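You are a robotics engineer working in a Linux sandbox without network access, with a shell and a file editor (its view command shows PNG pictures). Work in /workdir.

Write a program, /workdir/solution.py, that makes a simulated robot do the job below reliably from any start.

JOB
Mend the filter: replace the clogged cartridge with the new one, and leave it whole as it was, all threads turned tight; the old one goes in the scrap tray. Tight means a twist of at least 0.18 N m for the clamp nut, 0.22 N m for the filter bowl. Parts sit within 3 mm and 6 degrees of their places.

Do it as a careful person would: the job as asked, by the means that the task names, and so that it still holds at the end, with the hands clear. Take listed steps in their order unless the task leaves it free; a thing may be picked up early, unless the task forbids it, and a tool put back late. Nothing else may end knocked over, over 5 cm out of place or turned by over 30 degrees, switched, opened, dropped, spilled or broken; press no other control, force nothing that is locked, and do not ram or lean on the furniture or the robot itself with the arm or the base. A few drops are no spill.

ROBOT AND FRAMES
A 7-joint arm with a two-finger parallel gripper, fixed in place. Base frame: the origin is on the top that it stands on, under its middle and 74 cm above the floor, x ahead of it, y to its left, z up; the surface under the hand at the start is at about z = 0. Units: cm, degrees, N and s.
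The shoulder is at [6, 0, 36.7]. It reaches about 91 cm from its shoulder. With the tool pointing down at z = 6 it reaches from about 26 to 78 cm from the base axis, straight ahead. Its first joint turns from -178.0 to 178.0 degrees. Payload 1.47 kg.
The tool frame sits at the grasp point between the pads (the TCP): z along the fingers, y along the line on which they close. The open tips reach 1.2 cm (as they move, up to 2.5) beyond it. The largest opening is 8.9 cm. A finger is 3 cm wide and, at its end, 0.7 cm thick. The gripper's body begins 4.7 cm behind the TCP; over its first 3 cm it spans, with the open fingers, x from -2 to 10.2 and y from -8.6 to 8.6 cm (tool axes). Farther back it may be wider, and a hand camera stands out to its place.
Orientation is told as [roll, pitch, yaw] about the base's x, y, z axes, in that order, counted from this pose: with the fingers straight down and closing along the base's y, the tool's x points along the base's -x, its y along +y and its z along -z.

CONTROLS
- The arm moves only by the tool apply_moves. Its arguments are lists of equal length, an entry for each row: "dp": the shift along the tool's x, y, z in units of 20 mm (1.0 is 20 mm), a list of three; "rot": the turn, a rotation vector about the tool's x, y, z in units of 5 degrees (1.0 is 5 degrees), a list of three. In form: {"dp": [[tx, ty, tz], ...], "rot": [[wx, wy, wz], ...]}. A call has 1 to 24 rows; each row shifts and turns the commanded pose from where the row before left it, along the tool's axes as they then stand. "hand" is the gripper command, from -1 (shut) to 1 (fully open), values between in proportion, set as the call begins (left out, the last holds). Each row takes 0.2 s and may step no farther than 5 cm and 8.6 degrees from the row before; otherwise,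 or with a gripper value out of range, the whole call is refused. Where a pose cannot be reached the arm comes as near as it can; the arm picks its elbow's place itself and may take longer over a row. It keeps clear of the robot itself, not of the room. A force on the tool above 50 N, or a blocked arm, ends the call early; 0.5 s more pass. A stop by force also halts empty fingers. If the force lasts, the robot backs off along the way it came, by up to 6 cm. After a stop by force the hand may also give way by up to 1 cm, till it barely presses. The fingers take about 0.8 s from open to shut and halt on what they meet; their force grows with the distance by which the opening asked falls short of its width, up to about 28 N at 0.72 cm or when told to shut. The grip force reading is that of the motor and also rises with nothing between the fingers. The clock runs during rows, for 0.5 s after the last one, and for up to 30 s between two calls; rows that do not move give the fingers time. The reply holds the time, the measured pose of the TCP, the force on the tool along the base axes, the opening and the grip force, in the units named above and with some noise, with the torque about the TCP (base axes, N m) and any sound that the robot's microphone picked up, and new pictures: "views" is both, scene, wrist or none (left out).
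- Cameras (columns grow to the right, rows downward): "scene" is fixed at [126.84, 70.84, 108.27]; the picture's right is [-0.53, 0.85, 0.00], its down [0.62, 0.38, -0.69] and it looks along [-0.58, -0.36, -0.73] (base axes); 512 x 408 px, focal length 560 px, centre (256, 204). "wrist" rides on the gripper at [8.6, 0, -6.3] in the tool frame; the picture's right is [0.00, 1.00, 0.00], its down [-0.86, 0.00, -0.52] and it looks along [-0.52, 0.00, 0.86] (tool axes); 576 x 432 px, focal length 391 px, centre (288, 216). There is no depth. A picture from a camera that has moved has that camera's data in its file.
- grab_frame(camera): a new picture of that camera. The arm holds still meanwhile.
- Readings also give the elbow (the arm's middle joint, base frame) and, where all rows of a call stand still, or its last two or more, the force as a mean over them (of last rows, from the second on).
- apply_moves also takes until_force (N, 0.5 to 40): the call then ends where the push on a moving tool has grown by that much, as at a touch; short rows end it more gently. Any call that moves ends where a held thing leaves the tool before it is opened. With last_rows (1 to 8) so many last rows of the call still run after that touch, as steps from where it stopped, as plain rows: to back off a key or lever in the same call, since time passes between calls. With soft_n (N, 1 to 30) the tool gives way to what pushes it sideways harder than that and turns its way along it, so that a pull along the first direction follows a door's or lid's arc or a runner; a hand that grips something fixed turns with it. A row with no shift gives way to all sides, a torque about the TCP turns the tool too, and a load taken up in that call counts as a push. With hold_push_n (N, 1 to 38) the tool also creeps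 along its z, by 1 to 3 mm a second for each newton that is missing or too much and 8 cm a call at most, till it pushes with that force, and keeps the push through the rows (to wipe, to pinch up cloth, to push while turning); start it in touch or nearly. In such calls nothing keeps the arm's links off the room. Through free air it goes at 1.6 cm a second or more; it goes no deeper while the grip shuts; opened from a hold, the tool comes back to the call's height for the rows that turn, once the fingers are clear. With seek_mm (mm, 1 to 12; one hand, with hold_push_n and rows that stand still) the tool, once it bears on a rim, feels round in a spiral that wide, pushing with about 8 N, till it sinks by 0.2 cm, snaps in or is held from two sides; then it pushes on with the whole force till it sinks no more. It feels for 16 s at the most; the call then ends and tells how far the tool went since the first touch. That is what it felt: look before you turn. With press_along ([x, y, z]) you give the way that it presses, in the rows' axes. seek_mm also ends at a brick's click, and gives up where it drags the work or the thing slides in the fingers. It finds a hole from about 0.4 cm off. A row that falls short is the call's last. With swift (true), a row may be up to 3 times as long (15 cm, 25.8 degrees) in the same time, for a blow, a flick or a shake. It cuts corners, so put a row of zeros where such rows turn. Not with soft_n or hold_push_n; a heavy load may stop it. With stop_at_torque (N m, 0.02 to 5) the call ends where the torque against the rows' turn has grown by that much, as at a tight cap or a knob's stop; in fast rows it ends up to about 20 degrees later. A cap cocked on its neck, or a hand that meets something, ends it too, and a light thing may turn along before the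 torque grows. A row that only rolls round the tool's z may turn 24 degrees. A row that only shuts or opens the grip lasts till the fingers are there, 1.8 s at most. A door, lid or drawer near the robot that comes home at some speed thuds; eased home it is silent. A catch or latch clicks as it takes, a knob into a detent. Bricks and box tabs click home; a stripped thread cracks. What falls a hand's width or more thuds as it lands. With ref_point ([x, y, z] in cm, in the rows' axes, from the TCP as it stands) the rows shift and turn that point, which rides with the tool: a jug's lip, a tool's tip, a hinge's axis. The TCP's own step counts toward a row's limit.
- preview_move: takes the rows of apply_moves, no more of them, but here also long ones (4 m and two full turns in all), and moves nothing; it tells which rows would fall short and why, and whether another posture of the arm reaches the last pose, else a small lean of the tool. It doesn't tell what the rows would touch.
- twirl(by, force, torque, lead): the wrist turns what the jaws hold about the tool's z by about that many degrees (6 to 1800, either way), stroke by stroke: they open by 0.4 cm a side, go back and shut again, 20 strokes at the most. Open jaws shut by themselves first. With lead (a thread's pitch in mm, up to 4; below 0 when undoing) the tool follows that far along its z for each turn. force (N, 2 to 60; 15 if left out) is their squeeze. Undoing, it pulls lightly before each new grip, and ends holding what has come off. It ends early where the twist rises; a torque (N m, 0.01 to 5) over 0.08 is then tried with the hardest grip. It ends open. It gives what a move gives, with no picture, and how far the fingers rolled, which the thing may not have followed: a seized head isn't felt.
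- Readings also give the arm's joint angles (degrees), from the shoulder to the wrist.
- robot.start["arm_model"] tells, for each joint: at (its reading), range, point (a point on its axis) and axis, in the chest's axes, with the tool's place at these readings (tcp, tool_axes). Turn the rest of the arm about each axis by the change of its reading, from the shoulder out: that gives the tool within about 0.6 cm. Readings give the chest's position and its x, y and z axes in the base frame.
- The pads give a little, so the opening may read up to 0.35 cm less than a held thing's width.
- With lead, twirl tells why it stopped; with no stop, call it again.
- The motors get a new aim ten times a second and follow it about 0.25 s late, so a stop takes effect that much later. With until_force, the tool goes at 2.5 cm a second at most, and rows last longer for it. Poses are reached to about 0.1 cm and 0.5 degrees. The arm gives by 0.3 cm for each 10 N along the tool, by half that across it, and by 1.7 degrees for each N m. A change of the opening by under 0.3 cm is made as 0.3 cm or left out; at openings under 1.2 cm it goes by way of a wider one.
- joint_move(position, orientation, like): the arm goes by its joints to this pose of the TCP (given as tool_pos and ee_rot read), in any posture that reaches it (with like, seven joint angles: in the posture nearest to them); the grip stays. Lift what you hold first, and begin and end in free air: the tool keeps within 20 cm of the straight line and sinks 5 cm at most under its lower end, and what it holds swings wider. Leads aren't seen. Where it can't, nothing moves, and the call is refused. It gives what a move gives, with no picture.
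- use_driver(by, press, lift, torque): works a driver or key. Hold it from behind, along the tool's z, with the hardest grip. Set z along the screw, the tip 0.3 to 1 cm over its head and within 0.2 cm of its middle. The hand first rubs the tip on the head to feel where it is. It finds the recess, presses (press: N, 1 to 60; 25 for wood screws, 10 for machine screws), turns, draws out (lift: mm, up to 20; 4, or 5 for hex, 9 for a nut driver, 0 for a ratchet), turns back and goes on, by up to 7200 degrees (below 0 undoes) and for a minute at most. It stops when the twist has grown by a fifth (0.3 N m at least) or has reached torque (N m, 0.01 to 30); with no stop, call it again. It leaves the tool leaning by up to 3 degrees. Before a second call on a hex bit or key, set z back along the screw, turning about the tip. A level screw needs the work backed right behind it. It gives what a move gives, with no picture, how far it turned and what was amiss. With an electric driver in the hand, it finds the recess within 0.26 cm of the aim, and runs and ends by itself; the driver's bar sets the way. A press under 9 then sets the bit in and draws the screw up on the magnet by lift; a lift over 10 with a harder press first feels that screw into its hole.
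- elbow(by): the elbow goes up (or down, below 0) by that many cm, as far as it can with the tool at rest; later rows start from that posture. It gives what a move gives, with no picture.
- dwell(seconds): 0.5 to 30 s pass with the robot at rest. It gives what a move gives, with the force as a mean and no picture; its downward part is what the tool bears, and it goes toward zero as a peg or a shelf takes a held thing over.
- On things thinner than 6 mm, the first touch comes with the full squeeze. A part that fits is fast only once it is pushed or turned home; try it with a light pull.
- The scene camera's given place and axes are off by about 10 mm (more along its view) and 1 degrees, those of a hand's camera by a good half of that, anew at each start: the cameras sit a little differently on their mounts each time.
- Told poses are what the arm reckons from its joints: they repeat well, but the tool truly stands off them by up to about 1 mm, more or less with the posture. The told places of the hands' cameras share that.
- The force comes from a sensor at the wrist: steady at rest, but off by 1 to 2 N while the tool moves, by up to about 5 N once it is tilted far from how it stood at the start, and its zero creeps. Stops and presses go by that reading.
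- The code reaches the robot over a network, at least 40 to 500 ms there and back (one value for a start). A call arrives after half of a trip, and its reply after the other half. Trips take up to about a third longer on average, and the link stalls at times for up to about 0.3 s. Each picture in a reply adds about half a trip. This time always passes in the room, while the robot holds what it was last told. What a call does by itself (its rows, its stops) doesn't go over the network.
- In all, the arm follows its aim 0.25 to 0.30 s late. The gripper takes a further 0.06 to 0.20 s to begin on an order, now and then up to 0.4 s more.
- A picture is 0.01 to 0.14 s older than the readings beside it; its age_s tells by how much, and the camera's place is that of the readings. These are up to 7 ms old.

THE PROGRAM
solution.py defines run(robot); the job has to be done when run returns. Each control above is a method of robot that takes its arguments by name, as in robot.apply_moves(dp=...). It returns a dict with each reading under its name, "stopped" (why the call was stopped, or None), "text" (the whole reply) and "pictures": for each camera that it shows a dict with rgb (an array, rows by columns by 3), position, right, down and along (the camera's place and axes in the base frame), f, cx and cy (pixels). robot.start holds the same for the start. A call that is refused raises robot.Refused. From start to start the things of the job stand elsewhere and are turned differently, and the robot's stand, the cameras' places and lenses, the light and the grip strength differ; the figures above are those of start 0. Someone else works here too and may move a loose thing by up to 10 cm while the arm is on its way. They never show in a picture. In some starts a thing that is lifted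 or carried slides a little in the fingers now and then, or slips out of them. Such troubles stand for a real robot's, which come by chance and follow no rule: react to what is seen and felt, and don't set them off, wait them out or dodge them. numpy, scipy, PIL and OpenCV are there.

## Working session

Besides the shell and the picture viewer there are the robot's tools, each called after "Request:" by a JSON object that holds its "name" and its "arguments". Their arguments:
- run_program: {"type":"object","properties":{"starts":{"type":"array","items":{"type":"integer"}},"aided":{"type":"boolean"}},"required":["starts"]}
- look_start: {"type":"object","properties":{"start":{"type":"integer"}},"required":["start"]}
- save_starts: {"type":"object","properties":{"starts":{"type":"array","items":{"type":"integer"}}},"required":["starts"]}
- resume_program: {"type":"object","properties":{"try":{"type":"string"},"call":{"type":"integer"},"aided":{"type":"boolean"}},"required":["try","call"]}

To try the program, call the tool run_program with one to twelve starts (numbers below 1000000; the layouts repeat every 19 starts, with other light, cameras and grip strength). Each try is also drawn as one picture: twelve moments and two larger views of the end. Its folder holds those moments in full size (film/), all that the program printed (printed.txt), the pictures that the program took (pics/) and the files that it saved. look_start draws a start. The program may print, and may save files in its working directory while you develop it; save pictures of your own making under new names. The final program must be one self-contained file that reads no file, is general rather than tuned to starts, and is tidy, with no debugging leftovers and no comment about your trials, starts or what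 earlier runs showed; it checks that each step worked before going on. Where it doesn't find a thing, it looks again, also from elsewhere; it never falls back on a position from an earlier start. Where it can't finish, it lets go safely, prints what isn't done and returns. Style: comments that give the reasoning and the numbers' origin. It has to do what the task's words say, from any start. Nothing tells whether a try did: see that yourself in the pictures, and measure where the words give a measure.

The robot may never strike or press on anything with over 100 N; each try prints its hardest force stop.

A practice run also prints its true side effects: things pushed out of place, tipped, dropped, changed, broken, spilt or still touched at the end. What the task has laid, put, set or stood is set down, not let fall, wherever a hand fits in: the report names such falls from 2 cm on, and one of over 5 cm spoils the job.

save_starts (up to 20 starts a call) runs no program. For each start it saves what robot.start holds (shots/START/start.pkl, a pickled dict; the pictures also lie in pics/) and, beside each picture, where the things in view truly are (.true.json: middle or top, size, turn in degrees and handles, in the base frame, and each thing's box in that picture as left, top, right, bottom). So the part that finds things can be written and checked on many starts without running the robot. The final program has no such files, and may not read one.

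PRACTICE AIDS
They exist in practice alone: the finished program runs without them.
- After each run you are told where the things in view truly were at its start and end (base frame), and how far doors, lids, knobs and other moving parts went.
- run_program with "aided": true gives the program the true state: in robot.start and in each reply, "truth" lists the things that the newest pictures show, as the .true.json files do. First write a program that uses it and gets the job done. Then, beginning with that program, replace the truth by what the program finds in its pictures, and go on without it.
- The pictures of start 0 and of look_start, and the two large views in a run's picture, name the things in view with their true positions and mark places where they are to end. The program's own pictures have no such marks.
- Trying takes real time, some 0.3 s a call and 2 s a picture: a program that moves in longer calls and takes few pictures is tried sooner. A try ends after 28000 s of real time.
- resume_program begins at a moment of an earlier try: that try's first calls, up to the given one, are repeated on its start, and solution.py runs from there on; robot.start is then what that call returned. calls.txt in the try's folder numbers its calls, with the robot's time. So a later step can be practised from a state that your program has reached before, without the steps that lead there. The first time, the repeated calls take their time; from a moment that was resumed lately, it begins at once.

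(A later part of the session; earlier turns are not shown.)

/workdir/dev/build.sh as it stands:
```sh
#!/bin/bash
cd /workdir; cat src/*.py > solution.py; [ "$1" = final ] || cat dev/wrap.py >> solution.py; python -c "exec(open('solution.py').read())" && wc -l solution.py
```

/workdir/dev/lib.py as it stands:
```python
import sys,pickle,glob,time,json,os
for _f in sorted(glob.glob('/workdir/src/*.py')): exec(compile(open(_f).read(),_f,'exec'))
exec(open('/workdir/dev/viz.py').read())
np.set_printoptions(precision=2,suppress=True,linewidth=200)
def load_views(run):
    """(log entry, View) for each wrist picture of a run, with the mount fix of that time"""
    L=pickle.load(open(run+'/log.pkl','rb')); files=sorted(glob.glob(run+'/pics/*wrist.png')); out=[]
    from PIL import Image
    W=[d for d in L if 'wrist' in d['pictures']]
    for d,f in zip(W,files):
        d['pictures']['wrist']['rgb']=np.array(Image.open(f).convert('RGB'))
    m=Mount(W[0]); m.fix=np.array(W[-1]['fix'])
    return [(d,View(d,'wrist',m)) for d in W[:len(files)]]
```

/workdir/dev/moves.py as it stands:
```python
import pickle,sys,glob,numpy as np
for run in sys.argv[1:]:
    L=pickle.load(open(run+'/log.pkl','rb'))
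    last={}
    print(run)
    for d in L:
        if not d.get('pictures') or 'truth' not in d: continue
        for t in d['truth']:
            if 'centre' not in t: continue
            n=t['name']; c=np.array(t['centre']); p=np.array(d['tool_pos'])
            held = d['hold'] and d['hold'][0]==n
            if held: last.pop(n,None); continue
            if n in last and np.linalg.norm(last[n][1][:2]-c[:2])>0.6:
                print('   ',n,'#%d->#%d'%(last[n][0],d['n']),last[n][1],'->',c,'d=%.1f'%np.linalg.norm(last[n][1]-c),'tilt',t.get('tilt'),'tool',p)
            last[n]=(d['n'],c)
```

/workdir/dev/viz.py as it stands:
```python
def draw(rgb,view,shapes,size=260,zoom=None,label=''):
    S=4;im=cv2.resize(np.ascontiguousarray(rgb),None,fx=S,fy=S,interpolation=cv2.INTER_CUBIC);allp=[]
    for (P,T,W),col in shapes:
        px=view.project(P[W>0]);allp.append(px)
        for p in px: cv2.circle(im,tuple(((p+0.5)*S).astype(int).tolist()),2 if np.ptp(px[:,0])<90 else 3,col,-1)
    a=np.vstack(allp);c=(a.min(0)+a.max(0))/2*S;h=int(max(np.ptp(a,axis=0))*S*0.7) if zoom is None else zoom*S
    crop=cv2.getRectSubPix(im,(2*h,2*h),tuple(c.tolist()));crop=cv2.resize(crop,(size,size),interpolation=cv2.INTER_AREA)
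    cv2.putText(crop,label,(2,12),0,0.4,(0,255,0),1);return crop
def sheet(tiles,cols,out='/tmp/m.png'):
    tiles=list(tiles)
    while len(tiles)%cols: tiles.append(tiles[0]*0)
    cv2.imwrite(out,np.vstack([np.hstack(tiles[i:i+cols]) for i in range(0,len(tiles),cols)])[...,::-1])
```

```bash
cd /workdir && cat dev/embed.py dev/wrap.py dev/drop.py && dev/build.sh && python dev/embed.py runs/035_start0 387 "mineral cartridge" >> solution.py && tail -30 solution.py | cut -c1-200
```

```text
# usage: embed.py RUN CALL PART  -> appends a harness that restores the job's state and re-picks PART
exec(open('/workdir/dev/lib.py').read())
import base64, zlib
run, call, name = sys.argv[1], int(sys.argv[2]), sys.argv[3]
V = load_views(run); L = pickle.load(open(run+'/log.pkl','rb'))
class Fake:
    Refused = RuntimeError
    def __init__(s): s.start = V[0][0]; s.k = 0; s.by = {d['n']: d for d, v in V}
    def __getattr__(s, n):
        def f(**kw):
            s.k += 1; return s.by.get(s.k, L[s.k])
        return f
from PIL import Image
sc = sorted(glob.glob(run+'/pics/*scene.png')); 
for d, f in zip([d for d, v in V if 'scene' in d['pictures']], sc): d['pictures']['scene']['rgb'] = np.array(Image.open(f).convert('RGB'))
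job = Job(Fake()); job.survey()
tops = {}
for d in L[:call+1]:
    for t in d.get('truth') or []:
        if 'centre' in t and np.linalg.norm(np.array(t['centre'][:2]) - job.room.centre) > 3: tops[t['name']] = t['centre'][:2]
        else: tops.pop(t['name'], None)
tops[name] = L[call]['tool_pos'][:2]; tops.pop('clogged cartridge', None)
st = dict(place=job.mount.place, axes=job.mount.axes, fix=L[call]['fix'], centre=job.room.centre, wood=job.wood, tray=job.room.tray, low=job.room.low, littered=job.room.littered, votes=job.room.votes.astype(np.float16), tops=tops)
print('''
import base64, zlib
def _run(robot):
    st = _pk.loads(zlib.decompress(base64.b64decode(%r)))
    job = Job.__new__(Job); job.arm = Arm(robot); _JOB.append(job)
    job.mount = Mount.__new__(Mount); job.mount.place, job.mount.axes, job.mount.fix = st['place'], st['axes'], st['fix']
    job.room = Room(st['centre']); job.wood = st['wood']; r = job.room
    r.tray, r.low, r.littered, r.votes = st['tray'], st['low'], st['littered'], st['votes'].astype(float)
    parts = {p.name: p for p in (BOWL, NUT, MINERAL, CARBON, NEW)}
    r.tops = {parts[n]: at_height(c, parts[n].height) for n, c in st['tops'].items() if n in parts}
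    job.fitted, job.undone = {}, set()
    job.shift(parts[%r], 9.0, job.park)
''' % (base64.b64encode(zlib.compress(pickle.dumps(st))), name))


# ======================= development logging (not part of the final file) =======================
import pickle as _pk, functools as _ft, traceback as _tb
_LOG = []; _TXT = []; _N = [0]; _D = [0]
def _f(v):
    if isinstance(v, (np.ndarray, list, tuple)):
        if len(v) > 8 and not isinstance(v, tuple): return '[..%d]' % len(v)
        return '[' + ' '.join(_f(a) for a in v) + ']'
    if isinstance(v, (float, np.floating)): return '%.2f' % v
    if isinstance(v, Part): return v.name.split()[0 if 'cart' in v.name else -1]
    if isinstance(v, Pose): return 'P(%s %.0f %.0f)' % (_f(v.position), v.twist, v.pitch)
    if isinstance(v, Hold): return 'H(%s %s %.1f)' % (_f(v.part), _f(v.top), v.lean)
    if isinstance(v, View): return 'V'
    if isinstance(v, (Job, Room, Calibration, Arm)): return ''
    return str(v)
def _say(s): _TXT.append('  ' * _D[0] + s)
class _Proxy:
    def __init__(s, r): s._r = r; s.start = r.start; s.Refused = r.Refused; s._keep(r.start, 'start', {})
    def _keep(s, o, name, kw):
        d = {k: v for k, v in o.items() if k != 'pictures'}
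        d['pictures'] = {c: {k: v for k, v in p.items() if k != 'rgb'} for c, p in (o.get('pictures') or {}).items()}
        d['n'] = _N[0]; d['name'] = name; d['kw'] = kw; d['hold'] = bool(_JOB) and _JOB[0].arm.hold and (_JOB[0].arm.hold.part.name, _JOB[0].arm.hold.top, _JOB[0].arm.hold.lean)
        d['fix'] = bool(_JOB) and _JOB[0].mount.fix.copy(); _LOG.append(d)
    def __getattr__(s, name):
        def call(**kw):
            _N[0] += 1
            o = getattr(s._r, name)(**kw); s._keep(o, name, kw)
            if 'tool_pos' in o:
                k = {a: b for a, b in kw.items() if a not in ('dp', 'rot', 'like')}
                extra = [l for l in o['text'].split('\n') if l.startswith(('heard', 'fingers rolled', 'the tool went'))]
                _say('#%d %s%s %s t%.0f p%s r%s J7 %.0f w%.2f g%.0f F%s %s %s' % (_N[0], '' if name == 'apply_moves' else name, len(kw.get('dp', [])) or '', ' '.join('%s=%s' % (a, _f(b)) for a, b in k.items()), o['time'], _f(o['tool_pos']), _f(o['ee_rot'][:2]), o['joint angles'][6], o['gripper_width'], o['grasp_force'], _f(o['contact_force']) + ' M%.2f' % o['wrist_torque'][2], 'STOP ' + o['stopped'][:70] if o['stopped'] else '', ' '.join(extra)))
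                if o.get('pictures') and 'truth' in o:
                    R = tool_axes(o['ee_rot']); h = _JOB[0].arm.hold
                    for t in o['truth']:
                        if 'centre' in t and t['name'] not in ('leaflet',) and (np.linalg.norm(np.array(t['centre'][:2]) - o['tool_pos'][:2]) < 3 or t.get('tilt', 0) > 3):
                            _say('   T %s c%s tilt %s z%s inhand %s' % (t['name'].split()[0], _f(t['centre']), t.get('tilt'), _f(t['foot_top_z']), _f(R.T @ (np.array(t['centre']) + UP * t['size'][2] / 2 - o['tool_pos']))))
            return o
        return call
def _trace(fn, name, deep=True):
    @_ft.wraps(fn)
    def g(*a, **k):
        if deep: _say('>%s %s' % (name, ' '.join(_f(x) for x in a))); _D[0] += 1
        try: r = fn(*a, **k)
        except Exception as e:
            _say('!! %s %r' % (name, e)); raise
        finally:
            if deep: _D[0] -= 1
        if not deep: _say('=%s(%s) %s' % (name, ' '.join(_f(x) for x in a if isinstance(x, (Part, Hold))), _f(r)))
        return r
    return g
_JOB = []
for _n in list(vars(Job)):
    if callable(getattr(Job, _n)) and _n not in ('__init__', 'look', 'shape', 'go', 'over_filter', 'twist_at_filter', 'spot', 'grip_on_filter', 'pose_to_set', 'grip_fitted', 'wind_back', 'plan_grip', 'mend', 'shift', 'check_hold', 'look_at_filter') and not _n.startswith('__'):
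        setattr(Job, _n, _trace(getattr(Job, _n), _n))
for _n in [n for n in globals() if n.startswith('find_') and n not in ('find_edges', 'find_wheels')]: globals()[_n] = _trace(globals()[_n], _n, False)
_add = Calibration.add
def _add2(s, *a):
    r = _add(s, *a); _say('=cal %s fix%s c%s sc%.2f' % (r, _f(s.mount.fix), _f(s.centre), s.scatter().max(initial=0))); return r
Calibration.add = _add2
_init = Job.__init__
def _init2(s, r): _init(s, r); _JOB.append(s)
Job.__init__ = _init2
_run = run
def run(robot):
    try: _run(_Proxy(robot))
    except Exception: _say(_tb.format_exc()); print(_tb.format_exc()[-400:])
    finally:
        open('trace.txt', 'w').write('\n'.join(_TXT) + '\n'); _pk.dump(_LOG, open('log.pkl', 'wb'))

# ======================= development only: let cartridges fall, to practise the recovery =======================
_rng = np.random.default_rng()
_plain = _Proxy.__getattr__
_drops = [0, 0]
def _dropping(s, name):
    call = _plain(s, name)
    if name != 'apply_moves': return call
    def g(**kw):
        h = _JOB[0].arm.hold; n = len(kw['dp'])
        if h and h.part in (CARBON, MINERAL) and n >= 5 and set(kw) == {'dp', 'rot'} and _drops[1] < 2 and _rng.random() < 0.6:
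            k = int(_rng.integers(1, n - 2)); _drops[1] += 1
            call(dp=kw['dp'][:k], rot=kw['rot'][:k])
            o = call(dp=kw['dp'][k:k + 2], rot=kw['rot'][k:k + 2], hand=0.1)
            at = np.array(o['tool_pos']) - at_height(_JOB[0].room.centre, 0)
            call(dp=[[0, 0, 0]] * 8, rot=[[0, 0, 0]] * 8)
            o = call(dp=[[0, 0, 0]] * 2, rot=[[0, 0, 0]] * 2, hand=-1.0, views='both')
            t = [t for t in o['truth'] if t['name'] == h.part.name]
            _say('DROP %s at %s -> %s' % (h.part.name[:7], _f(at), (_f(np.array(t[0]['centre']) - at_height(_JOB[0].room.centre, 0)), t[0].get('tilt')) if t else 'unseen'))
            return o
        return call(**kw)
    return g
_Proxy.__getattr__ = _dropping
_shift = Job.shift
def _shift2(s, *a): _drops[1] = 0; return _shift(s, *a)
Job.shift = _shift2
def _stop(s, z): raise CannotFinish('(test ends)')
Job.screw_on = _stop
1672 solution.py
for _n in list(vars(Job)):
    if callable(getattr(Job, _n)) and _n not in ('__init__', 'look', 'shape', 'go', 'over_filter', 'twist_at_filter', 'spot', 'grip_on_filter', 'pose_to_set', 'grip_fitted', 'wind_back', 'plan_grip', 
        setattr(Job, _n, _trace(getattr(Job, _n), _n))
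for _n in [n for n in globals() if n.startswith('find_') and n not in ('find_edges', 'find_wheels')]: globals()[_n] = _trace(globals()[_n], _n, False)
_add = Calibration.add
def _add2(s, *a):
    r = _add(s, *a); _say('=cal %s fix%s c%s sc%.2f' % (r, _f(s.mount.fix), _f(s.centre), s.scatter().max(initial=0))); return r
Calibration.add = _add2
_init = Job.__init__
def _init2(s, r): _init(s, r); _JOB.append(s)
Job.__init__ = _init2
_run = run
def run(robot):
    try: _run(_Proxy(robot))
    except Exception: _say(_tb.format_exc()); print(_tb.format_exc()[-400:])
    finally:
        open('trace.txt', 'w').write('\n'.join(_TXT) + '\n'); _pk.dump(_LOG, open('log.pkl', 'wb'))

import base64, zlib
def _run(robot):
    st = _pk.loads(zlib.decompress(base64.b64decode(b'eJzs3QdgE9UbAPAUWSoCggiigPBnj9KddfPdvRQBQVBE9h6yp4ADGYIgG8reskeBlrZZl9EWZAvIEEEBkSFLhkwF+V9DqQU6Mu5yaf1+gZCG9N6973tf3r3MUQVnJxZQuXwRU3NyoQF9OnXpFj
    job = Job.__new__(Job); job.arm = Arm(robot); _JOB.append(job)
    job.mount = Mount.__new__(Mount); job.mount.place, job.mount.axes, job.mount.fix = st['place'], st['axes'], st['fix']
    job.room = Room(st['centre']); job.wood = st['wood']; r = job.room
    r.tray, r.low, r.littered, r.votes = st['tray'], st['low'], st['littered'], st['votes'].astype(float)
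    parts = {p.name: p for p in (BOWL, NUT, MINERAL, CARBON, NEW)}
    r.tops = {parts[n]: at_height(c, parts[n].height) for n, c in st['tops'].items() if n in parts}
    job.fitted, job.undone = {}, set()
    job.shift(parts['mineral cartridge'], 9.0, job.park)
```

Request:
{"name": "resume_program", "arguments": {"try": "035_start0", "call": 387, "aided": true}}

```text
start 0: the program ran to its end; ended at 794 s after 40 calls; force stops 0; side effects: none; picture: runs/038_start0/film.png
truly, at the start (base frame, cm): new cartridge middle [73.0, 33.3, 1.2], turned 83.0 degrees; filter bowl middle [55.0, 29.5, 8.4], turned 180.0 degrees; scrap top [21.7, 28.1, 0.4], turned -176.0 degrees; scrap tray middle [21.7, 28.1, 1.1], turned -176.0 degrees
truly, at the end (base frame, cm): new cartridge middle [55.1, 29.5, 5.6], turned 176.0 degrees; carbon cartridge middle [55.1, 29.4, 7.9], turned -168.0 degrees; mineral cartridge middle [40.5, 29.4, 1.2], turned -51.0 degrees; clamp nut middle [44.0, 38.9, 0.7], turned 9.0 degrees; filter bowl middle [67.5, 18.3, 5.0], turned 141.0 degrees; clogged cartridge middle [21.9, 28.0, 1.6], turned 89.0 degrees; scrap top [21.7, 28.1, 0.4], turned -176.0 degrees; scrap tray middle [21.7, 28.1, 1.1], turned -176.0 degrees; leaflet middle [63.1, -1.5, 13.3], turned 162.0 degrees
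```

```bash
cd /workdir && cat runs/038_start0/printed.txt; cut -c1-170 runs/038_start0/trace.txt | head -90; dev/build.sh && python dev/embed.py runs/035_start13 320 "carbon cartridge" >> solution.py
```

```text
>pick  mineral
  #1 3 hand=0.60 t725 p[43.19 24.32 13.63] r[0.00 -0.20] J7 -66 w7.07 g0 F[0.30 0.70 0.20] M0.00  
  >locate  mineral
    #2 9  t728 p[43.25 24.37 17.34] r[-0.30 -0.10] J7 -19 w7.07 g0 F[-0.20 0.30 0.10] M-0.01  
    #3 1 views=wrist t729 p[43.24 24.37 17.32] r[-0.30 -0.20] J7 -19 w7.07 g0 F[0.00 0.60 -0.30] M-0.01  
       T mineral c[41.90 24.00 2.10] tilt 90 z[-0.70 4.90] inhand [-0.88 -0.96 14.08]
    =find_upright(mineral) None
    =find_upright(mineral) None
    >spot_wheel  mineral [V] [43.18 24.33 2.30] 3
    >topple  mineral [41.92 24.10 2.10] [0.96 0.28 0.00]
      >bowl_stayed  P([41.80 24.07 3.49] 18 5) [..44]
      >bowl_stayed  P([41.00 23.84 3.12] 18 43) [..44]
      #4 15  t734 p[41.81 24.07 9.42] r[0.10 5.20] J7 47 w7.07 g0 F[-0.20 0.20 0.40] M0.00  
      #5 6 until_force=5 t738 p[41.80 23.97 3.55] r[0.10 5.10] J7 56 w7.07 g0 F[0.40 0.50 -0.20] M0.00  
      #6 3 hand=-1.00 t739 p[41.75 24.05 3.55] r[0.10 5.10] J7 56 w4.15 g27 F[0.40 0.10 0.00] M0.01  
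      #7 9 until_force=12 t742 p[40.96 23.83 3.94] r[-0.30 42.70] J7 164 w4.15 g28 F[0.00 0.30 -0.30] M-0.02  
      #8 10 until_force=5 t744 p[41.12 23.87 3.40] r[-0.20 42.90] J7 164 w4.15 g28 F[0.20 0.30 0.20] M-0.02 STOP stopped in row 9: the force on the tool changed by as muc
      #9 6 until_force=5 t746 p[41.01 23.82 3.39] r[0.10 43.10] J7 164 w4.15 g27 F[-0.20 0.20 0.80] M-0.03 STOP stopped in row 4: the force on the tool changed by as much
      #10 3 hand=0.60 t748 p[41.03 23.84 3.39] r[0.30 42.60] J7 163 w7.04 g0 F[0.20 0.20 0.00] M0.00  
      #11 4  t749 p[40.96 23.83 9.34] r[0.30 42.60] J7 159 w7.04 g0 F[0.00 0.20 0.00] M-0.03  
    #12 12  t752 p[40.95 23.70 38.14] r[-0.40 42.80] J7 52 w7.04 g0 F[0.00 0.50 0.40] M-0.05  
    #13 joint_move position=[43.63 22.88 39.09] orientation=[5.25 37.26 -161.94] t753 p[43.59 22.85 39.06] r[5.00 37.20] J7 42 w7.04 g0 F[0.10 0.00 0.00] M0.00  
    #14 joint_move position=[45.42 22.53 39.58] orientation=[8.57 30.34 -160.14] t754 p[45.42 22.53 39.57] r[8.50 30.30] J7 35 w7.04 g0 F[0.80 0.30 0.50] M-0.02  
    #15 joint_move position=[46.41 22.75 39.77] orientation=[9.62 22.60 -158.19] t756 p[46.39 22.75 39.72] r[9.50 22.70] J7 27 w7.04 g0 F[0.10 0.20 -0.10] M0.00  
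    #16 joint_move position=[46.71 23.59 39.79] orientation=[8.53 14.57 -155.49] t756 p[46.72 23.57 39.78] r[8.50 14.60] J7 17 w7.04 g0 F[0.10 0.20 0.20] M-0.01  
    #17 joint_move position=[46.43 25.01 39.80] orientation=[5.33 6.81 -151.52] t758 p[46.41 25.05 39.78] r[5.20 6.80] J7 8 w7.04 g0 F[0.50 -0.10 -0.10] M0.00  
    #18 joint_move position=[45.68 26.90 39.94] orientation=[0.00 -0.00 -145.86] t759 p[45.71 26.94 39.96] r[0.00 0.10] J7 -0 w7.04 g0 F[-0.20 0.00 -0.40] M0.00  
    #19 9  t761 p[41.83 24.07 17.28] r[0.00 -0.10] J7 60 w7.04 g0 F[0.10 0.50 0.10] M0.01  
    #20 1 views=wrist t762 p[41.84 24.04 17.26] r[0.00 0.00] J7 60 w7.04 g0 F[0.10 0.50 0.00] M0.01  
       T mineral c[40.20 23.80 1.20] tilt 0 z[0.00 2.30] inhand [-1.36 0.94 14.91]
    =find_upright(mineral) [40.27 23.84 2.30]
  >bowl_stayed  P([40.27 23.84 2.75] -30 0) [..44]
  >close_in  mineral P([40.27 23.84 2.75] -30 0) True
    #21 18  t767 p[40.27 23.82 17.24] r[-0.10 -0.10] J7 -30 w7.04 g0 F[0.50 -0.10 -0.10] M0.00  
    #22 4  t768 p[40.31 23.87 7.36] r[0.00 0.00] J7 -27 w7.04 g0 F[0.20 1.00 -0.30] M0.00  
    #23 1 views=wrist t769 p[40.28 23.85 7.37] r[0.00 0.00] J7 -27 w7.04 g0 F[0.40 0.50 0.10] M0.00  
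       T mineral c[40.20 23.80 1.20] tilt 0 z[0.00 2.30] inhand [-0.08 -0.05 5.02]
    =find_upright(mineral) [40.25 23.82 2.30]
    #24 1  t770 p[40.27 23.87 7.24] r[0.00 0.00] J7 -27 w7.04 g0 F[0.50 0.40 0.20] M0.00  
    #25 1 views=wrist t771 p[40.27 23.88 7.25] r[0.00 0.00] J7 -27 w7.04 g0 F[0.30 0.30 0.00] M0.00  
       T mineral c[40.20 23.80 1.20] tilt 0 z[0.00 2.30] inhand [-0.10 -0.03 4.90]
    =find_upright(mineral) [40.23 23.85 2.30]
    #26 1  t772 p[40.24 23.85 6.31] r[0.00 0.00] J7 -26 w7.04 g0 F[0.40 0.30 -0.10] M0.00  
    #27 4 until_force=5 t774 p[40.27 23.79 2.75] r[0.10 0.00] J7 -26 w7.04 g0 F[0.30 0.30 -0.20] M0.00  
    #28 1  t775 p[40.18 23.87 2.77] r[0.10 0.10] J7 -26 w7.04 g0 F[-0.50 0.10 -0.30] M0.00  
    #29 1 views=wrist t776 p[40.18 23.87 2.77] r[0.10 0.10] J7 -26 w7.04 g0 F[0.10 0.20 -0.30] M0.00  
       T mineral c[40.20 23.80 1.20] tilt 0 z[0.00 2.30] inhand [-0.06 0.05 0.42]
    >shut_on  mineral [40.23 23.85 2.30]
      #30 3 hand=-1.00 t778 p[40.19 23.87 2.77] r[0.00 0.10] J7 -26 w4.19 g28 F[-0.20 0.30 -0.40] M0.00  
    #31 3  t780 p[40.16 23.89 5.75] r[0.00 0.00] J7 -26 w4.19 g28 F[0.60 0.00 -0.20] M0.00  
>park 
  >bowl_stayed  P([40.50 29.50 2.77] 0 0) [..44]
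  #32 4  t782 p[40.56 29.50 7.26] r[-0.30 0.00] J7 -1 w4.19 g28 F[0.00 -0.20 -0.40] M0.00  
  #33 1 views=wrist t782 p[40.56 29.48 7.24] r[-0.20 0.00] J7 -1 w4.19 g28 F[0.00 0.30 -0.30] M0.00  
     T mineral c[40.50 29.40 5.60] tilt 0 z[4.50 6.80] inhand [-0.10 0.02 0.49]
  =find_in_hand(H(mineral [0.00 0.00 0.47] 0.0)) [H(mineral [0.00 -0.00 0.40] 0.0) 0.71]
  >set_down  [40.50 29.50 2.30] 0.00
    #34 1  t784 p[40.47 29.50 5.77] r[0.40 -0.10] J7 0 w4.19 g28 F[0.70 0.00 -0.40] M0.00  
    #35 5 until_force=5 t786 p[40.54 29.49 3.54] r[-0.20 0.00] J7 -1 w4.19 g28 F[0.10 0.20 -0.30] M0.00  
    #36 17 until_force=5 t788 p[40.55 29.50 2.77] r[-0.20 0.00] J7 -1 w4.19 g28 F[0.30 -0.20 0.30] M0.00 STOP stopped in row 9: the force on the tool changed by as much a
    #37 11 until_force=5 t790 p[40.51 29.49 2.77] r[-0.20 0.00] J7 -1 w4.19 g28 F[0.80 0.40 -0.30] M0.00 STOP stopped in row 4: the force on the tool changed by as much a
    #38 3 hand=0.30 t791 p[40.51 29.49 2.76] r[-0.20 0.00] J7 -1 w5.80 g0 F[0.50 0.40 -0.60] M0.00  
    #39 4  t793 p[40.46 29.50 7.26] r[0.30 0.00] J7 0 w5.80 g0 F[0.60 0.30 0.00] M0.00  
  #40 1 views=wrist t794 p[40.47 29.50 7.27] r[0.30 -0.10] J7 0 w5.80 g0 F[0.60 0.10 -0.10] M0.00  
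     T mineral c[40.50 29.40 1.20] tilt 0 z[0.00 2.30] inhand [-0.03 0.07 4.92]
  =find_upright(mineral) [40.53 29.50 2.30]
1672 solution.py
```

Request:
{"name": "resume_program", "arguments": {"try": "035_start13", "call": 320, "aided": true}}

```text
start 13: the program ran to its end; ended at 1014 s after 120 calls; force stops 0; side effects: none; picture: runs/039_start13/film.png
truly, at the start (base frame, cm): new cartridge middle [72.4, 40.5, 1.2], turned -79.0 degrees; filter bowl middle [55.0, 29.5, 8.4], turned 180.0 degrees; scrap top [37.2, 36.4, 0.4], turned -143.0 degrees; scrap tray middle [37.2, 36.4, 1.1], turned -143.0 degrees
truly, at the end (base frame, cm): new cartridge middle [55.0, 29.5, 5.6], turned -96.0 degrees; carbon cartridge middle [62.0, 14.6, 2.1], turned 49.0 degrees; mineral cartridge middle [60.5, 39.6, 1.2], turned -130.0 degrees; clamp nut middle [43.5, 25.1, 0.7], turned -31.0 degrees; filter bowl middle [19.9, 38.9, 5.0], turned 166.0 degrees; clogged cartridge middle [37.3, 36.5, 1.6], turned 154.0 degrees; scrap top [37.2, 36.4, 0.4], turned -143.0 degrees; leaflet middle [54.5, 4.0, 13.3], turned 166.0 degrees; scrap tray middle [37.2, 36.4, 1.1], turned -143.0 degrees
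= fn(*a, **k)
             ~~^^^^^^^^^
  File "solution.py", line 1210, in pick
    self.locate(part)
    ~~~~~~~~~~~^^^^^^
  File "solution.py", line 1647, in g
    try: r = fn(*a, **k)
             ~~^^^^^^^^^
  File "solution.py", line 1150, in locate
    raise CannotFinish(f"the {part.name} is not where it seems to be")
<run_path>.CannotFinish: the carbon cartridge is not where it seems to be
```

```bash
cd /workdir && cut -c1-170 runs/039_start13/trace.txt | head -75; ls runs/039_start13/pics | head -20
```

```text
>pick  carbon
  #1 3 hand=0.60 t594 p[58.08 25.15 24.81] r[0.20 0.10] J7 -2 w7.08 g0 F[-1.30 -0.10 0.50] M0.00  
  >locate  carbon
    #2 12  t597 p[58.03 25.13 17.25] r[0.00 -0.10] J7 75 w7.08 g0 F[-1.20 -0.10 0.60] M0.00  
    #3 1 views=wrist t598 p[58.02 25.15 17.29] r[0.00 -0.10] J7 75 w7.08 g0 F[-1.30 0.00 0.50] M0.00  
       T carbon c[62.00 14.60 2.10] tilt 90 z[-0.90 5.10] inhand [10.60 3.90 14.02]
    =find_upright(carbon) None
    =find_upright(carbon) None
    >spot_wheel  carbon [V] [58.04 25.12 2.30] 3
    >search  carbon
      #4 12  t602 p[54.99 29.42 36.89] r[0.00 0.10] J7 3 w7.08 g0 F[-1.20 -0.10 0.50] M-0.01  
      #5 1 views=wrist t603 p[54.99 29.41 37.00] r[0.00 0.10] J7 3 w7.08 g0 F[-1.10 -0.10 0.60] M0.00  
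         T new c[55.00 29.50 5.60] tilt 0 z[4.40 6.70] inhand [0.00 -0.07 30.25]
         T carbon c[62.00 14.60 2.10] tilt 90 z[-0.90 5.10] inhand [-1.65 16.31 33.75]
      =find_upright(carbon) None
      =find_upright(carbon) None
      #6 18  t608 p[54.96 29.42 36.95] r[0.20 -0.10] J7 120 w7.08 g0 F[-1.30 0.00 0.30] M0.00  
      #7 1 views=wrist t609 p[54.96 29.40 36.95] r[0.20 -0.10] J7 120 w7.08 g0 F[-1.00 0.00 0.60] M0.00  
         T new c[55.00 29.50 5.60] tilt 0 z[4.40 6.70] inhand [-0.05 -0.15 30.20]
         T carbon c[62.00 14.60 2.10] tilt 90 z[-0.90 5.10] inhand [14.99 -6.87 33.65]
      =find_upright(carbon) None
      =find_upright(carbon) None
      #8 24  t616 p[54.96 29.36 36.93] r[0.30 -0.10] J7 -40 w7.08 g0 F[-1.50 0.00 0.50] M0.00  
      #9 11  t618 p[54.94 29.36 36.96] r[-0.10 -0.30] J7 -113 w7.08 g0 F[-0.90 -0.20 0.40] M0.00  
      #10 1 views=wrist t619 p[54.94 29.35 36.98] r[-0.10 -0.30] J7 -113 w7.08 g0 F[-1.10 -0.20 0.30] M0.00  
         T new c[55.00 29.50 5.60] tilt 0 z[4.40 6.70] inhand [0.18 0.21 30.23]
         T carbon c[62.00 14.60 2.10] tilt 90 z[-0.90 5.10] inhand [-13.20 -9.35 33.82]
      =find_upright(carbon) None
      =find_upright(carbon) None
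      #11 14  t624 p[37.93 47.35 37.06] r[0.00 -0.20] J7 5 w7.08 g0 F[-1.00 -0.30 0.50] M0.00  
      #12 1 views=wrist t625 p[37.94 47.35 37.06] r[0.00 -0.20] J7 5 w7.08 g0 F[-0.90 -0.20 0.40] M0.00  
         T carbon c[62.00 14.60 2.10] tilt 90 z[-0.90 5.10] inhand [-13.71 38.21 33.86]
      =find_upright(carbon) None
      =find_upright(carbon) None
      #13 18  t630 p[37.92 47.38 37.06] r[-0.10 -0.40] J7 122 w7.08 g0 F[-1.10 -0.30 0.40] M-0.01  
      #14 1 views=wrist t631 p[37.93 47.36 37.06] r[-0.10 -0.40] J7 122 w7.08 g0 F[-0.80 -0.20 0.40] M-0.01  
         T carbon c[62.00 14.60 2.10] tilt 90 z[-0.90 5.10] inhand [40.23 -7.21 33.54]
      =find_upright(carbon) None
      =find_upright(carbon) None
      #15 24  t638 p[37.97 47.36 37.03] r[0.00 -0.20] J7 -37 w7.08 g0 F[-1.20 -0.20 0.60] M0.00  
      #16 11  t641 p[37.98 47.36 37.08] r[-0.10 -0.10] J7 -110 w7.08 g0 F[-0.70 0.30 0.50] M0.00  
      #17 1 views=wrist t642 p[37.93 47.36 37.04] r[-0.10 -0.10] J7 -110 w7.08 g0 F[-1.00 -0.10 0.50] M-0.01  
         T carbon c[62.00 14.60 2.10] tilt 90 z[-0.90 5.10] inhand [-26.40 -30.80 33.89]
      =find_upright(carbon) None
      =find_upright(carbon) None
      #18 24  t648 p[62.68 8.06 37.13] r[0.10 -0.30] J7 -4 w7.08 g0 F[-1.10 -0.30 0.50] M0.00  
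      #19 1  t649 p[62.91 6.12 37.09] r[0.10 -0.40] J7 1 w7.08 g0 F[-1.10 -0.10 0.20] M0.01  
      #20 1 views=wrist t650 p[62.91 6.07 37.14] r[0.10 -0.30] J7 1 w7.08 g0 F[-1.00 -0.30 0.40] M0.00  
         T carbon c[62.00 14.60 2.10] tilt 90 z[-0.90 5.10] inhand [0.18 -8.64 33.87]
      =find_upright(carbon) None
      =find_upright(carbon) None
      #21 18  t656 p[62.82 5.95 36.98] r[-0.20 0.00] J7 118 w7.08 g0 F[-1.30 -0.20 0.40] M0.00  
      #22 1 views=wrist t656 p[62.83 5.94 36.98] r[-0.20 0.00] J7 118 w7.08 g0 F[-1.10 0.00 0.40] M0.00  
         T carbon c[62.00 14.60 2.10] tilt 90 z[-0.90 5.10] inhand [-7.58 4.39 33.71]
      =find_upright(carbon) None
      =find_upright(carbon) None
      #23 24  t663 p[62.84 5.91 36.98] r[-0.10 0.10] J7 -43 w7.08 g0 F[-1.10 -0.30 0.40] M0.00  
      #24 11  t666 p[62.80 5.97 37.00] r[-0.10 0.10] J7 -116 w7.08 g0 F[-1.40 -0.40 0.60] M-0.01  
      #25 1 views=wrist t667 p[62.83 5.95 36.98] r[-0.10 0.10] J7 -116 w7.08 g0 F[-1.10 -0.30 0.40] M0.00  
         T carbon c[62.00 14.60 2.10] tilt 90 z[-0.90 5.10] inhand [7.43 4.46 33.74]
      =find_upright(carbon) None
      =find_upright(carbon) None
      >spot_wheel  carbon [..9] [54.97 29.41] 50
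    #26 13  t682 p[62.11 14.35 17.29] r[0.00 -0.10] J7 -55 w7.08 g0 F[-0.90 -0.60 0.70] M0.00  
    #27 1 views=wrist t683 p[62.07 14.33 17.27] r[0.00 -0.10] J7 -55 w7.08 g0 F[-1.10 -0.10 0.40] M0.00  
       T carbon c[62.00 14.60 2.10] tilt 90 z[-0.90 5.10] inhand [0.27 -0.14 14.02]
    =find_upright(carbon) None
    =find_upright(carbon) None
    >spot_wheel  carbon [V] [62.07 14.37 2.30] 3
    >search  carbon
      #28 15  t688 p[54.96 29.42 37.04] r[0.00 0.00] J7 3 w7.08 g0 F[-1.30 -0.60 0.30] M0.00  
      #29 1 views=wrist t689 p[54.95 29.41 37.04] r[0.10 0.10] J7 3 w7.08 g0 F[-1.20 -0.30 0.70] M0.00  
         T new c[55.00 29.50 5.60] tilt 0 z[4.40 6.70] inhand [0.04 -0.10 30.29]
         T carbon c[62.00 14.60 2.10] tilt 90 z[-0.90 5.10] inhand [-1.64 16.27 33.82]
      =find_upright(carbon) None
364_scene.json
364_scene.png
364_wrist.json
364_wrist.png
367_wrist.json
367_wrist.png
369_wrist.json
369_wrist.png
371_wrist.json
371_wrist.png
374_wrist.json
374_wrist.png
377_wrist.json
377_wrist.png
379_wrist.json
379_wrist.png
382_wrist.json
382_wrist.png
385_wrist.json
385_wrist.png
```

```bash
cd /workdir && grep -n "spot_wheel\|>topple\|>search\|>locate\|!!" runs/039_start13/trace.txt | cut -c1-120; grep -A0 "views=wrist" runs/039_start13/trace.txt | awk '{print NR, $1, $5,$6,$7, $10, $11}' | sed -n '9,23p'; ls runs/039_start13/pics/*wrist.png | sed -n '9,23p'; cat dev/lib.py | head -60
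```

```text
3:  >locate  carbon
9:    >spot_wheel  carbon [V] [58.04 25.12 2.30] 3
10:    >search  carbon
63:      >spot_wheel  carbon [..9] [54.97 29.41] 50
69:    >spot_wheel  carbon [V] [62.07 14.37 2.30] 3
70:    >search  carbon
123:      >spot_wheel  carbon [..9] [54.97 29.41] 50
129:    >spot_wheel  carbon [V] [62.07 14.35 2.30] 3
130:    >search  carbon
183:      >spot_wheel  carbon [..9] [54.97 29.41] 50
189:    >spot_wheel  carbon [V] [62.05 14.32 2.30] 3
190:    >search  carbon
243:      >spot_wheel  carbon [..9] [54.97 29.41] 50
249:    >spot_wheel  carbon [V] [62.04 14.39 2.30] 3
250:    >search  carbon
291:    >spot_wheel  carbon [V] [61.39 15.07 2.30] 3
292:    >topple  carbon [61.20 13.54 2.10] [-0.76 0.65 0.00]
299:    !! locate CannotFinish('the carbon cartridge is not where it seems to be')
300:  !! pick CannotFinish('the carbon cartridge is not where it seems to be')
9 #12 p[37.94 47.35 37.06] J7 5
10 --     
11 #14 p[37.93 47.36 37.06] J7 122
12 --     
13 #17 p[37.93 47.36 37.04] J7 -110
14 --     
15 #20 p[62.91 6.07 37.14] J7 1
16 --     
17 #22 p[62.83 5.94 36.98] J7 118
18 --     
19 #25 p[62.83 5.95 36.98] J7 -116
20 --     
21 #27 p[62.07 14.33 17.27] J7 -55
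22 --     
23 #29 p[54.95 29.41 37.04] J7 3
runs/039_start13/pics/385_wrist.png
runs/039_start13/pics/387_wrist.png
runs/039_start13/pics/391_wrist.png
runs/039_start13/pics/393_wrist.png
runs/039_start13/pics/395_wrist.png
runs/039_start13/pics/397_wrist.png
runs/039_start13/pics/401_wrist.png
runs/039_start13/pics/403_wrist.png
runs/039_start13/pics/405_wrist.png
runs/039_start13/pics/408_wrist.png
runs/039_start13/pics/411_wrist.png
runs/039_start13/pics/414_wrist.png
runs/039_start13/pics/417_wrist.png
runs/039_start13/pics/419_wrist.png
runs/039_start13/pics/421_wrist.png
import sys,pickle,glob,time,json,os
for _f in sorted(glob.glob('/workdir/src/*.py')): exec(compile(open(_f).read(),_f,'exec'))
exec(open('/workdir/dev/viz.py').read())
np.set_printoptions(precision=2,suppress=True,linewidth=200)
def load_views(run):
    """(log entry, View) for each wrist picture of a run, with the mount fix of that time"""
    L=pickle.load(open(run+'/log.pkl','rb')); files=sorted(glob.glob(run+'/pics/*wrist.png')); out=[]
    from PIL import Image
    W=[d for d in L if 'wrist' in d['pictures']]
    for d,f in zip(W,files):
        d['pictures']['wrist']['rgb']=np.array(Image.open(f).convert('RGB'))
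    m=Mount(W[0]); m.fix=np.array(W[-1]['fix'])
    return [(d,View(d,'wrist',m)) for d in W[:len(files)]]
```

View /workdir/runs/039_start13/pics/391_wrist.png

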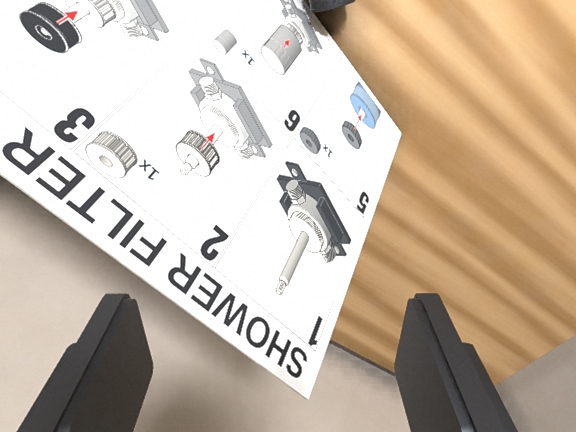

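```bash
cd /workdir && sed -n 283,300p runs/039_start13/trace.txt | cut -c1-170; cat dev/viz.py
```

```text
         T carbon c[62.00 14.60 2.10] tilt 90 z[-0.90 5.10] inhand [-26.37 -30.81 33.86]
      =find_upright(carbon) [61.39 15.07 2.30]
    #114 24  t1000 p[61.43 15.14 29.20] r[-0.20 0.30] J7 -14 w7.08 g0 F[-1.20 -0.60 0.60] M0.00  
    #115 4  t1001 p[61.51 15.24 17.26] r[-0.30 0.20] J7 -13 w7.08 g0 F[-0.70 -0.60 0.60] M-0.01  
    #116 1 views=wrist t1002 p[61.46 15.24 17.23] r[-0.30 0.20] J7 -13 w7.08 g0 F[-1.30 -0.50 0.60] M0.00  
       T carbon c[62.00 14.60 2.10] tilt 90 z[-0.90 5.10] inhand [0.09 0.90 13.98]
    =find_upright(carbon) None
    =find_upright(carbon) None
    >spot_wheel  carbon [V] [61.39 15.07 2.30] 3
    >topple  carbon [61.20 13.54 2.10] [-0.76 0.65 0.00]
      >bowl_stayed  P([61.54 13.24 3.42] 54 -19) [..44]
      >bowl_stayed  P([60.85 13.83 3.42] 54 19) [..44]
      #117 24  t1010 p[61.56 13.27 15.25] r[0.00 -19.00] J7 40 w7.08 g0 F[-0.90 -1.30 0.40] M-0.09  
      #118 2  t1011 p[61.58 13.25 9.40] r[0.00 -19.00] J7 39 w7.08 g0 F[-1.10 -1.30 0.50] M-0.10  
      #119 6 until_force=5 t1012 p[61.57 13.33 7.93] r[0.00 -18.80] J7 39 w7.08 g0 F[-0.30 -0.70 0.40] M-0.10 STOP stopped in row 3: the force on the tool changed by as m
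      #120 4  t1014 p[61.55 13.21 13.95] r[0.00 -18.80] J7 40 w7.08 g0 F[-1.00 -1.20 0.20] M-0.08  
    !! locate CannotFinish('the carbon cartridge is not where it seems to be')
  !! pick CannotFinish('the carbon cartridge is not where it seems to be')
def draw(rgb,view,shapes,size=260,zoom=None,label=''):
    S=4;im=cv2.resize(np.ascontiguousarray(rgb),None,fx=S,fy=S,interpolation=cv2.INTER_CUBIC);allp=[]
    for (P,T,W),col in shapes:
        px=view.project(P[W>0]);allp.append(px)
        for p in px: cv2.circle(im,tuple(((p+0.5)*S).astype(int).tolist()),2 if np.ptp(px[:,0])<90 else 3,col,-1)
    a=np.vstack(allp);c=(a.min(0)+a.max(0))/2*S;h=int(max(np.ptp(a,axis=0))*S*0.7) if zoom is None else zoom*S
    crop=cv2.getRectSubPix(im,(2*h,2*h),tuple(c.tolist()));crop=cv2.resize(crop,(size,size),interpolation=cv2.INTER_AREA)
    cv2.putText(crop,label,(2,12),0,0.4,(0,255,0),1);return crop
def sheet(tiles,cols,out='/tmp/m.png'):
    tiles=list(tiles)
    while len(tiles)%cols: tiles.append(tiles[0]*0)
    cv2.imwrite(out,np.vstack([np.hstack(tiles[i:i+cols]) for i in range(0,len(tiles),cols)])[...,::-1])
```

```bash
cd /workdir && dev/build.sh && python dev/embed.py runs/035_start18 428 "carbon cartridge" >> solution.py
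```

```text
1672 solution.py
```

Request:
{"name": "resume_program", "arguments": {"try": "035_start18", "call": 428, "aided": true}}

```text
start 18: the program ran to its end; ended at 1097 s after 86 calls; force stops 0; side effects: none; picture: runs/040_start18/film.png
truly, at the start (base frame, cm): new cartridge middle [64.2, 40.3, 1.2], turned -175.0 degrees; filter bowl middle [45.0, 29.5, 8.4], turned 180.0 degrees; scrap top [9.9, 30.0, 0.4], turned 154.0 degrees; scrap tray middle [9.9, 30.0, 1.1], turned 154.0 degrees
truly, at the end (base frame, cm): new cartridge middle [45.1, 29.4, 5.6], turned -173.0 degrees; carbon cartridge middle [38.6, 33.1, 2.1], turned 40.0 degrees; mineral cartridge middle [34.6, 39.6, 1.2], turned -98.0 degrees; clamp nut middle [33.6, 20.4, 0.7], turned -20.0 degrees; filter bowl middle [61.1, 25.4, 5.0], turned 158.0 degrees; clogged cartridge middle [10.0, 30.0, 1.6], turned -119.0 degrees; scrap top [9.9, 30.0, 0.4], turned 154.0 degrees; leaflet middle [53.3, 2.9, 13.3], turned -168.0 degrees
= fn(*a, **k)
             ~~^^^^^^^^^
  File "solution.py", line 1210, in pick
    self.locate(part)
    ~~~~~~~~~~~^^^^^^
  File "solution.py", line 1647, in g
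    try: r = fn(*a, **k)
             ~~^^^^^^^^^
  File "solution.py", line 1150, in locate
    raise CannotFinish(f"the {part.name} is not where it seems to be")
<run_path>.CannotFinish: the carbon cartridge is not where it seems to be
```

```bash
cd /workdir && dev/build.sh && python dev/embed.py runs/035_start4 225 "carbon cartridge" >> solution.py
```

```text
1672 solution.py
```

Request:
{"name": "resume_program", "arguments": {"try": "035_start4", "call": 225, "aided": true}}

```text
start 4: the program ran to its end; ended at 737 s after 132 calls; force stops 0; side effects: none; picture: runs/041_start4/film.png
truly, at the start (base frame, cm): new cartridge middle [59.3, 33.5, 1.2], turned 149.0 degrees; filter bowl middle [50.0, 29.5, 8.4], turned 180.0 degrees; scrap top [27.7, 27.8, 0.4], turned 146.0 degrees; scrap tray middle [27.7, 27.8, 1.1], turned 146.0 degrees
truly, at the end (base frame, cm): new cartridge middle [60.4, 33.8, 1.2], turned 149.0 degrees; carbon cartridge middle [55.7, 35.7, 1.2], turned -144.0 degrees; mineral cartridge middle [64.9, 26.0, 1.2], turned -101.0 degrees; clamp nut middle [39.0, 39.0, 0.7], turned 14.0 degrees; filter bowl middle [39.0, 16.9, 5.0], turned -166.0 degrees; clogged cartridge middle [50.0, 29.5, 5.6], turned -180.0 degrees; scrap top [27.7, 27.8, 0.4], turned 146.0 degrees; scrap tray middle [27.7, 27.8, 1.1], turned 146.0 degrees; leaflet middle [62.9, 4.4, 13.3], turned -160.0 degrees
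  ~~~~~~~~~^^^^^^^^^^^^^^^^^^^^^^^^^^^^^^^^^^^^^^^^^^
  File "solution.py", line 1548, in shift
    self.pick(part)
    ~~~~~~~~~^^^^^^
  File "solution.py", line 1647, in g
    try: r = fn(*a, **k)
             ~~^^^^^^^^^
  File "solution.py", line 1217, in pick
    raise CannotFinish(f"the {part.name} could not be picked up")
<run_path>.CannotFinish: the carbon cartridge could not be picked up
```

```bash
cd /workdir && dev/build.sh && python dev/embed.py runs/035_start10 234 "carbon cartridge" >> solution.py
```

```text
1672 solution.py
```

Request:
{"name": "resume_program", "arguments": {"try": "035_start10", "call": 234, "aided": true}}

```text
start 10: the program ran to its end; ended at 587 s after 61 calls; force stops 0; side effects: none; picture: runs/042_start10/film.png
truly, at the start (base frame, cm): new cartridge middle [62.2, 34.7, 1.2], turned 7.0 degrees; filter bowl middle [50.0, 24.5, 8.4], turned 180.0 degrees; scrap top [31.5, 16.8, 0.4], turned -166.0 degrees; scrap tray middle [31.5, 16.8, 1.1], turned -166.0 degrees; leaflet middle [43.0, -9.5, 13.3], turned -165.0 degrees
truly, at the end (base frame, cm): new cartridge middle [62.2, 34.7, 1.2], turned 7.0 degrees; carbon cartridge middle [64.5, 24.0, 1.2], turned -76.0 degrees; mineral cartridge middle [27.0, 32.1, 1.2], turned -169.0 degrees; clamp nut middle [37.0, 31.5, 0.7], turned 13.0 degrees; filter bowl middle [44.0, 10.0, 5.0], turned -140.0 degrees; clogged cartridge middle [50.0, 24.5, 5.6], turned -180.0 degrees; scrap top [31.5, 16.8, 0.4], turned -166.0 degrees; scrap tray middle [31.5, 16.8, 1.1], turned -166.0 degrees; leaflet middle [43.0, -9.5, 13.3], turned -165.0 degrees
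Trying again: the bowl stands in the hand's way
```

```bash
cd /workdir && grep -n "spot_wheel\|>topple\|>search\|>locate\|!!\|STOP" runs/040_start18/trace.txt | cut -c1-170 | head -40; echo; grep -n ">locate\|>close_in\|!!\|STOP\|shut_on\|=find_up" runs/041_start4/trace.txt | cut -c1-170 | head -70
```

```text
3:  >locate  carbon
9:    >spot_wheel  carbon [V] [38.29 31.47 2.30] 3
10:    >search  carbon
28:    >spot_wheel  carbon [V] [38.68 33.11 2.30] 3
29:    >search  carbon
48:    >spot_wheel  carbon [V] [38.65 33.19 2.30] 3
49:    >search  carbon
67:    >spot_wheel  carbon [V] [38.60 33.19 2.30] 3
68:    >search  carbon
87:    >spot_wheel  carbon [V] [38.63 33.18 2.30] 3
88:    >search  carbon
127:  >locate  carbon
133:    >spot_wheel  carbon [V] [39.05 32.30 2.30] 3
134:    >search  carbon
152:    >spot_wheel  carbon [V] [38.64 33.19 2.30] 3
153:    >search  carbon
172:    >spot_wheel  carbon [V] [38.69 33.12 2.30] 3
173:    >search  carbon
191:    >spot_wheel  carbon [V] [38.63 33.21 2.30] 3
192:    >search  carbon
210:    >spot_wheel  carbon [V] [38.61 33.17 2.30] 3
211:    >search  carbon
241:    >spot_wheel  carbon [V] [38.27 32.70 2.30] 3
242:    >search  carbon
255:    !! locate CannotFinish('the carbon cartridge is not where it seems to be')
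256:  !! pick CannotFinish('the carbon cartridge is not where it seems to be')

3:  >locate  carbon
6:    =find_upright(carbon) None
7:    =find_upright(carbon) [55.74 35.75 2.30]
9:  >close_in  carbon P([55.74 35.75 2.75] 15 0) True
14:    =find_upright(carbon) None
15:    =find_upright(carbon) [55.73 35.64 2.30]
19:    =find_upright(carbon) None
20:    =find_upright(carbon) [55.77 35.63 2.30]
22:    #10 4 until_force=5 t530 p[55.77 35.68 4.12] r[0.30 -0.20] J7 21 w7.13 g1 F[-0.10 0.30 0.10] M0.02 STOP stopped in row 4: the force on the tool changed by as much 
25:  >locate  carbon
29:    =find_upright(carbon) None
30:    =find_upright(carbon) [55.76 35.65 2.30]
32:  >close_in  carbon P([55.76 35.65 2.75] 15 0) True
37:    =find_upright(carbon) None
38:    =find_upright(carbon) [55.75 35.65 2.30]
42:    =find_upright(carbon) None
43:    =find_upright(carbon) [55.76 35.67 2.30]
45:    #21 4 until_force=5 t549 p[55.74 35.72 4.12] r[0.10 -0.10] J7 21 w7.13 g0 F[-0.10 0.50 0.70] M0.03 STOP stopped in row 4: the force on the tool changed by as much 
48:  >locate  carbon
52:    =find_upright(carbon) None
53:    =find_upright(carbon) [55.78 35.68 2.30]
55:  >close_in  carbon P([55.78 35.68 2.75] -15 0) True
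60:    =find_upright(carbon) None
61:    =find_upright(carbon) [55.78 35.68 2.30]
65:    =find_upright(carbon) None
66:    =find_upright(carbon) [55.77 35.68 2.30]
68:    #32 4 until_force=5 t568 p[55.81 35.67 4.10] r[0.50 0.00] J7 -6 w7.13 g0 F[0.50 0.20 0.10] M0.03 STOP stopped in row 4: the force on the tool changed by as much as
71:  >locate  carbon
75:    =find_upright(carbon) None
76:    =find_upright(carbon) [55.75 35.67 2.30]
78:  >close_in  carbon P([55.75 35.67 2.75] -15 0) False
83:    =find_upright(carbon) None
84:    =find_upright(carbon) [55.75 35.67 2.30]
88:    =find_upright(carbon) None
89:    =find_upright(carbon) [55.74 35.68 2.30]
91:    #43 4 until_force=5 t587 p[55.76 35.74 4.50] r[0.30 -0.10] J7 -6 w5.41 g0 F[0.10 0.20 0.70] M0.03 STOP stopped in row 4: the force on the tool changed by as much a
94:  >locate  carbon
98:    =find_upright(carbon) None
99:    =find_upright(carbon) [55.76 35.68 2.30]
101:  >close_in  carbon P([55.76 35.68 2.75] -15 0) False
106:    =find_upright(carbon) None
107:    =find_upright(carbon) [55.75 35.67 2.30]
111:    =find_upright(carbon) None
112:    =find_upright(carbon) [55.77 35.68 2.30]
114:    #54 4 until_force=5 t606 p[55.80 35.71 4.52] r[0.20 0.10] J7 -7 w5.41 g0 F[0.10 0.50 0.00] M0.03 STOP stopped in row 3: the force on the tool changed by as much a
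117:  >locate  carbon
121:    =find_upright(carbon) None
122:    =find_upright(carbon) [55.74 35.65 2.30]
124:  >close_in  carbon P([55.74 35.65 2.75] 0 0) False
129:    =find_upright(carbon) None
130:    =find_upright(carbon) [55.77 35.66 2.30]
134:    =find_upright(carbon) None
135:    =find_upright(carbon) [55.74 35.64 2.30]
137:    #65 4 until_force=5 t625 p[55.82 35.67 4.52] r[0.00 0.00] J7 6 w5.41 g0 F[0.20 0.20 -0.10] M0.02 STOP stopped in row 4: the force on the tool changed by as much a
140:  >locate  carbon
144:    =find_upright(carbon) None
145:    =find_upright(carbon) [55.75 35.65 2.30]
147:  >close_in  carbon P([55.75 35.65 2.75] -15 0) False
152:    =find_upright(carbon) None
153:    =find_upright(carbon) [55.76 35.65 2.30]
157:    =find_upright(carbon) None
158:    =find_upright(carbon) [55.77 35.66 2.30]
160:    #76 4 until_force=5 t643 p[55.75 35.61 4.52] r[0.30 -0.20] J7 -7 w5.41 g0 F[0.20 0.40 -0.10] M0.03 STOP stopped in row 3: the force on the tool changed by as much
163:  >locate  carbon
167:    =find_upright(carbon) None
168:    =find_upright(carbon) [55.76 35.66 2.30]
170:  >close_in  carbon P([55.76 35.66 2.75] 0 0) False
175:    =find_upright(carbon) None
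176:    =find_upright(carbon) [55.75 35.66 2.30]
180:    =find_upright(carbon) None
```

```bash
cd /workdir && python dev/moves.py runs/02[2-6]_* 2>&1 | grep '^ ' | cut -c1-150 | head -60; dev/build.sh
```

```text
    mineral cartridge #310->#312 [60.5 39.6  1.2] -> [64.8 35.4  1.2] d=6.0 tilt 0 tool [60.63 39.5   7.26]
    filter bowl #387->#390 [ 27.5 -35.4   5. ] -> [ 32.2 -41.8   5. ] d=7.9 tilt 0 tool [ 27.34 -35.44  14.84]
    new cartridge #249->#252 [50.3 32.9  1.2] -> [48.2 34.9  1.2] d=2.9 tilt 0 tool [50.23 32.83  7.31]
    carbon cartridge #272->#280 [58.  41.4  1.2] -> [55.9 39.8  1.2] d=2.6 tilt 0 tool [56.96 35.97 17.29]
    carbon cartridge #263->#268 [33.6 35.   1.2] -> [34.9 29.6  1.2] d=5.6 tilt 0 tool [33.62 34.96  7.31]
    mineral cartridge #297->#305 [42.1  8.1  1.2] -> [50.4 -1.6  1.2] d=12.8 tilt 0 tool [52.26 -3.81 17.36]
    carbon cartridge #281->#284 [ 12.6 -37.    1.2] -> [ 12.7 -29.2   1.2] d=7.8 tilt 0 tool [ 12.65 -36.97   7.29]
    mineral cartridge #324->#342 [ 18.  -63.5   1.2] -> [ 19.2 -68.5   1.2] d=5.1 tilt 0 tool [ 19.4  -50.    37.02]
    new cartridge #247->#250 [52.   5.3  1.2] -> [52.9 12.4  1.2] d=7.2 tilt 0 tool [52.06  5.23  7.3 ]
    new cartridge #235->#238 [52.6 12.4  1.2] -> [55.6  5.8  1.2] d=7.2 tilt 0 tool [52.59 12.37  7.36]
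    mineral cartridge #310->#318 [ 19.5 -63.1   1.2] -> [ 21.5 -61.2   1.2] d=2.8 tilt 0 tool [ 24.12 -56.47  17.3 ]
    carbon cartridge #246->#249 [17.5 39.9  1.2] -> [22.1 42.   1.2] d=5.1 tilt 0 tool [17.4  39.92  7.28]
    filter bowl #398->#401 [66.9 18.5  5. ] -> [68.3 26.3  5. ] d=7.9 tilt 0 tool [66.95 18.45 14.87]
1672 solution.py
```

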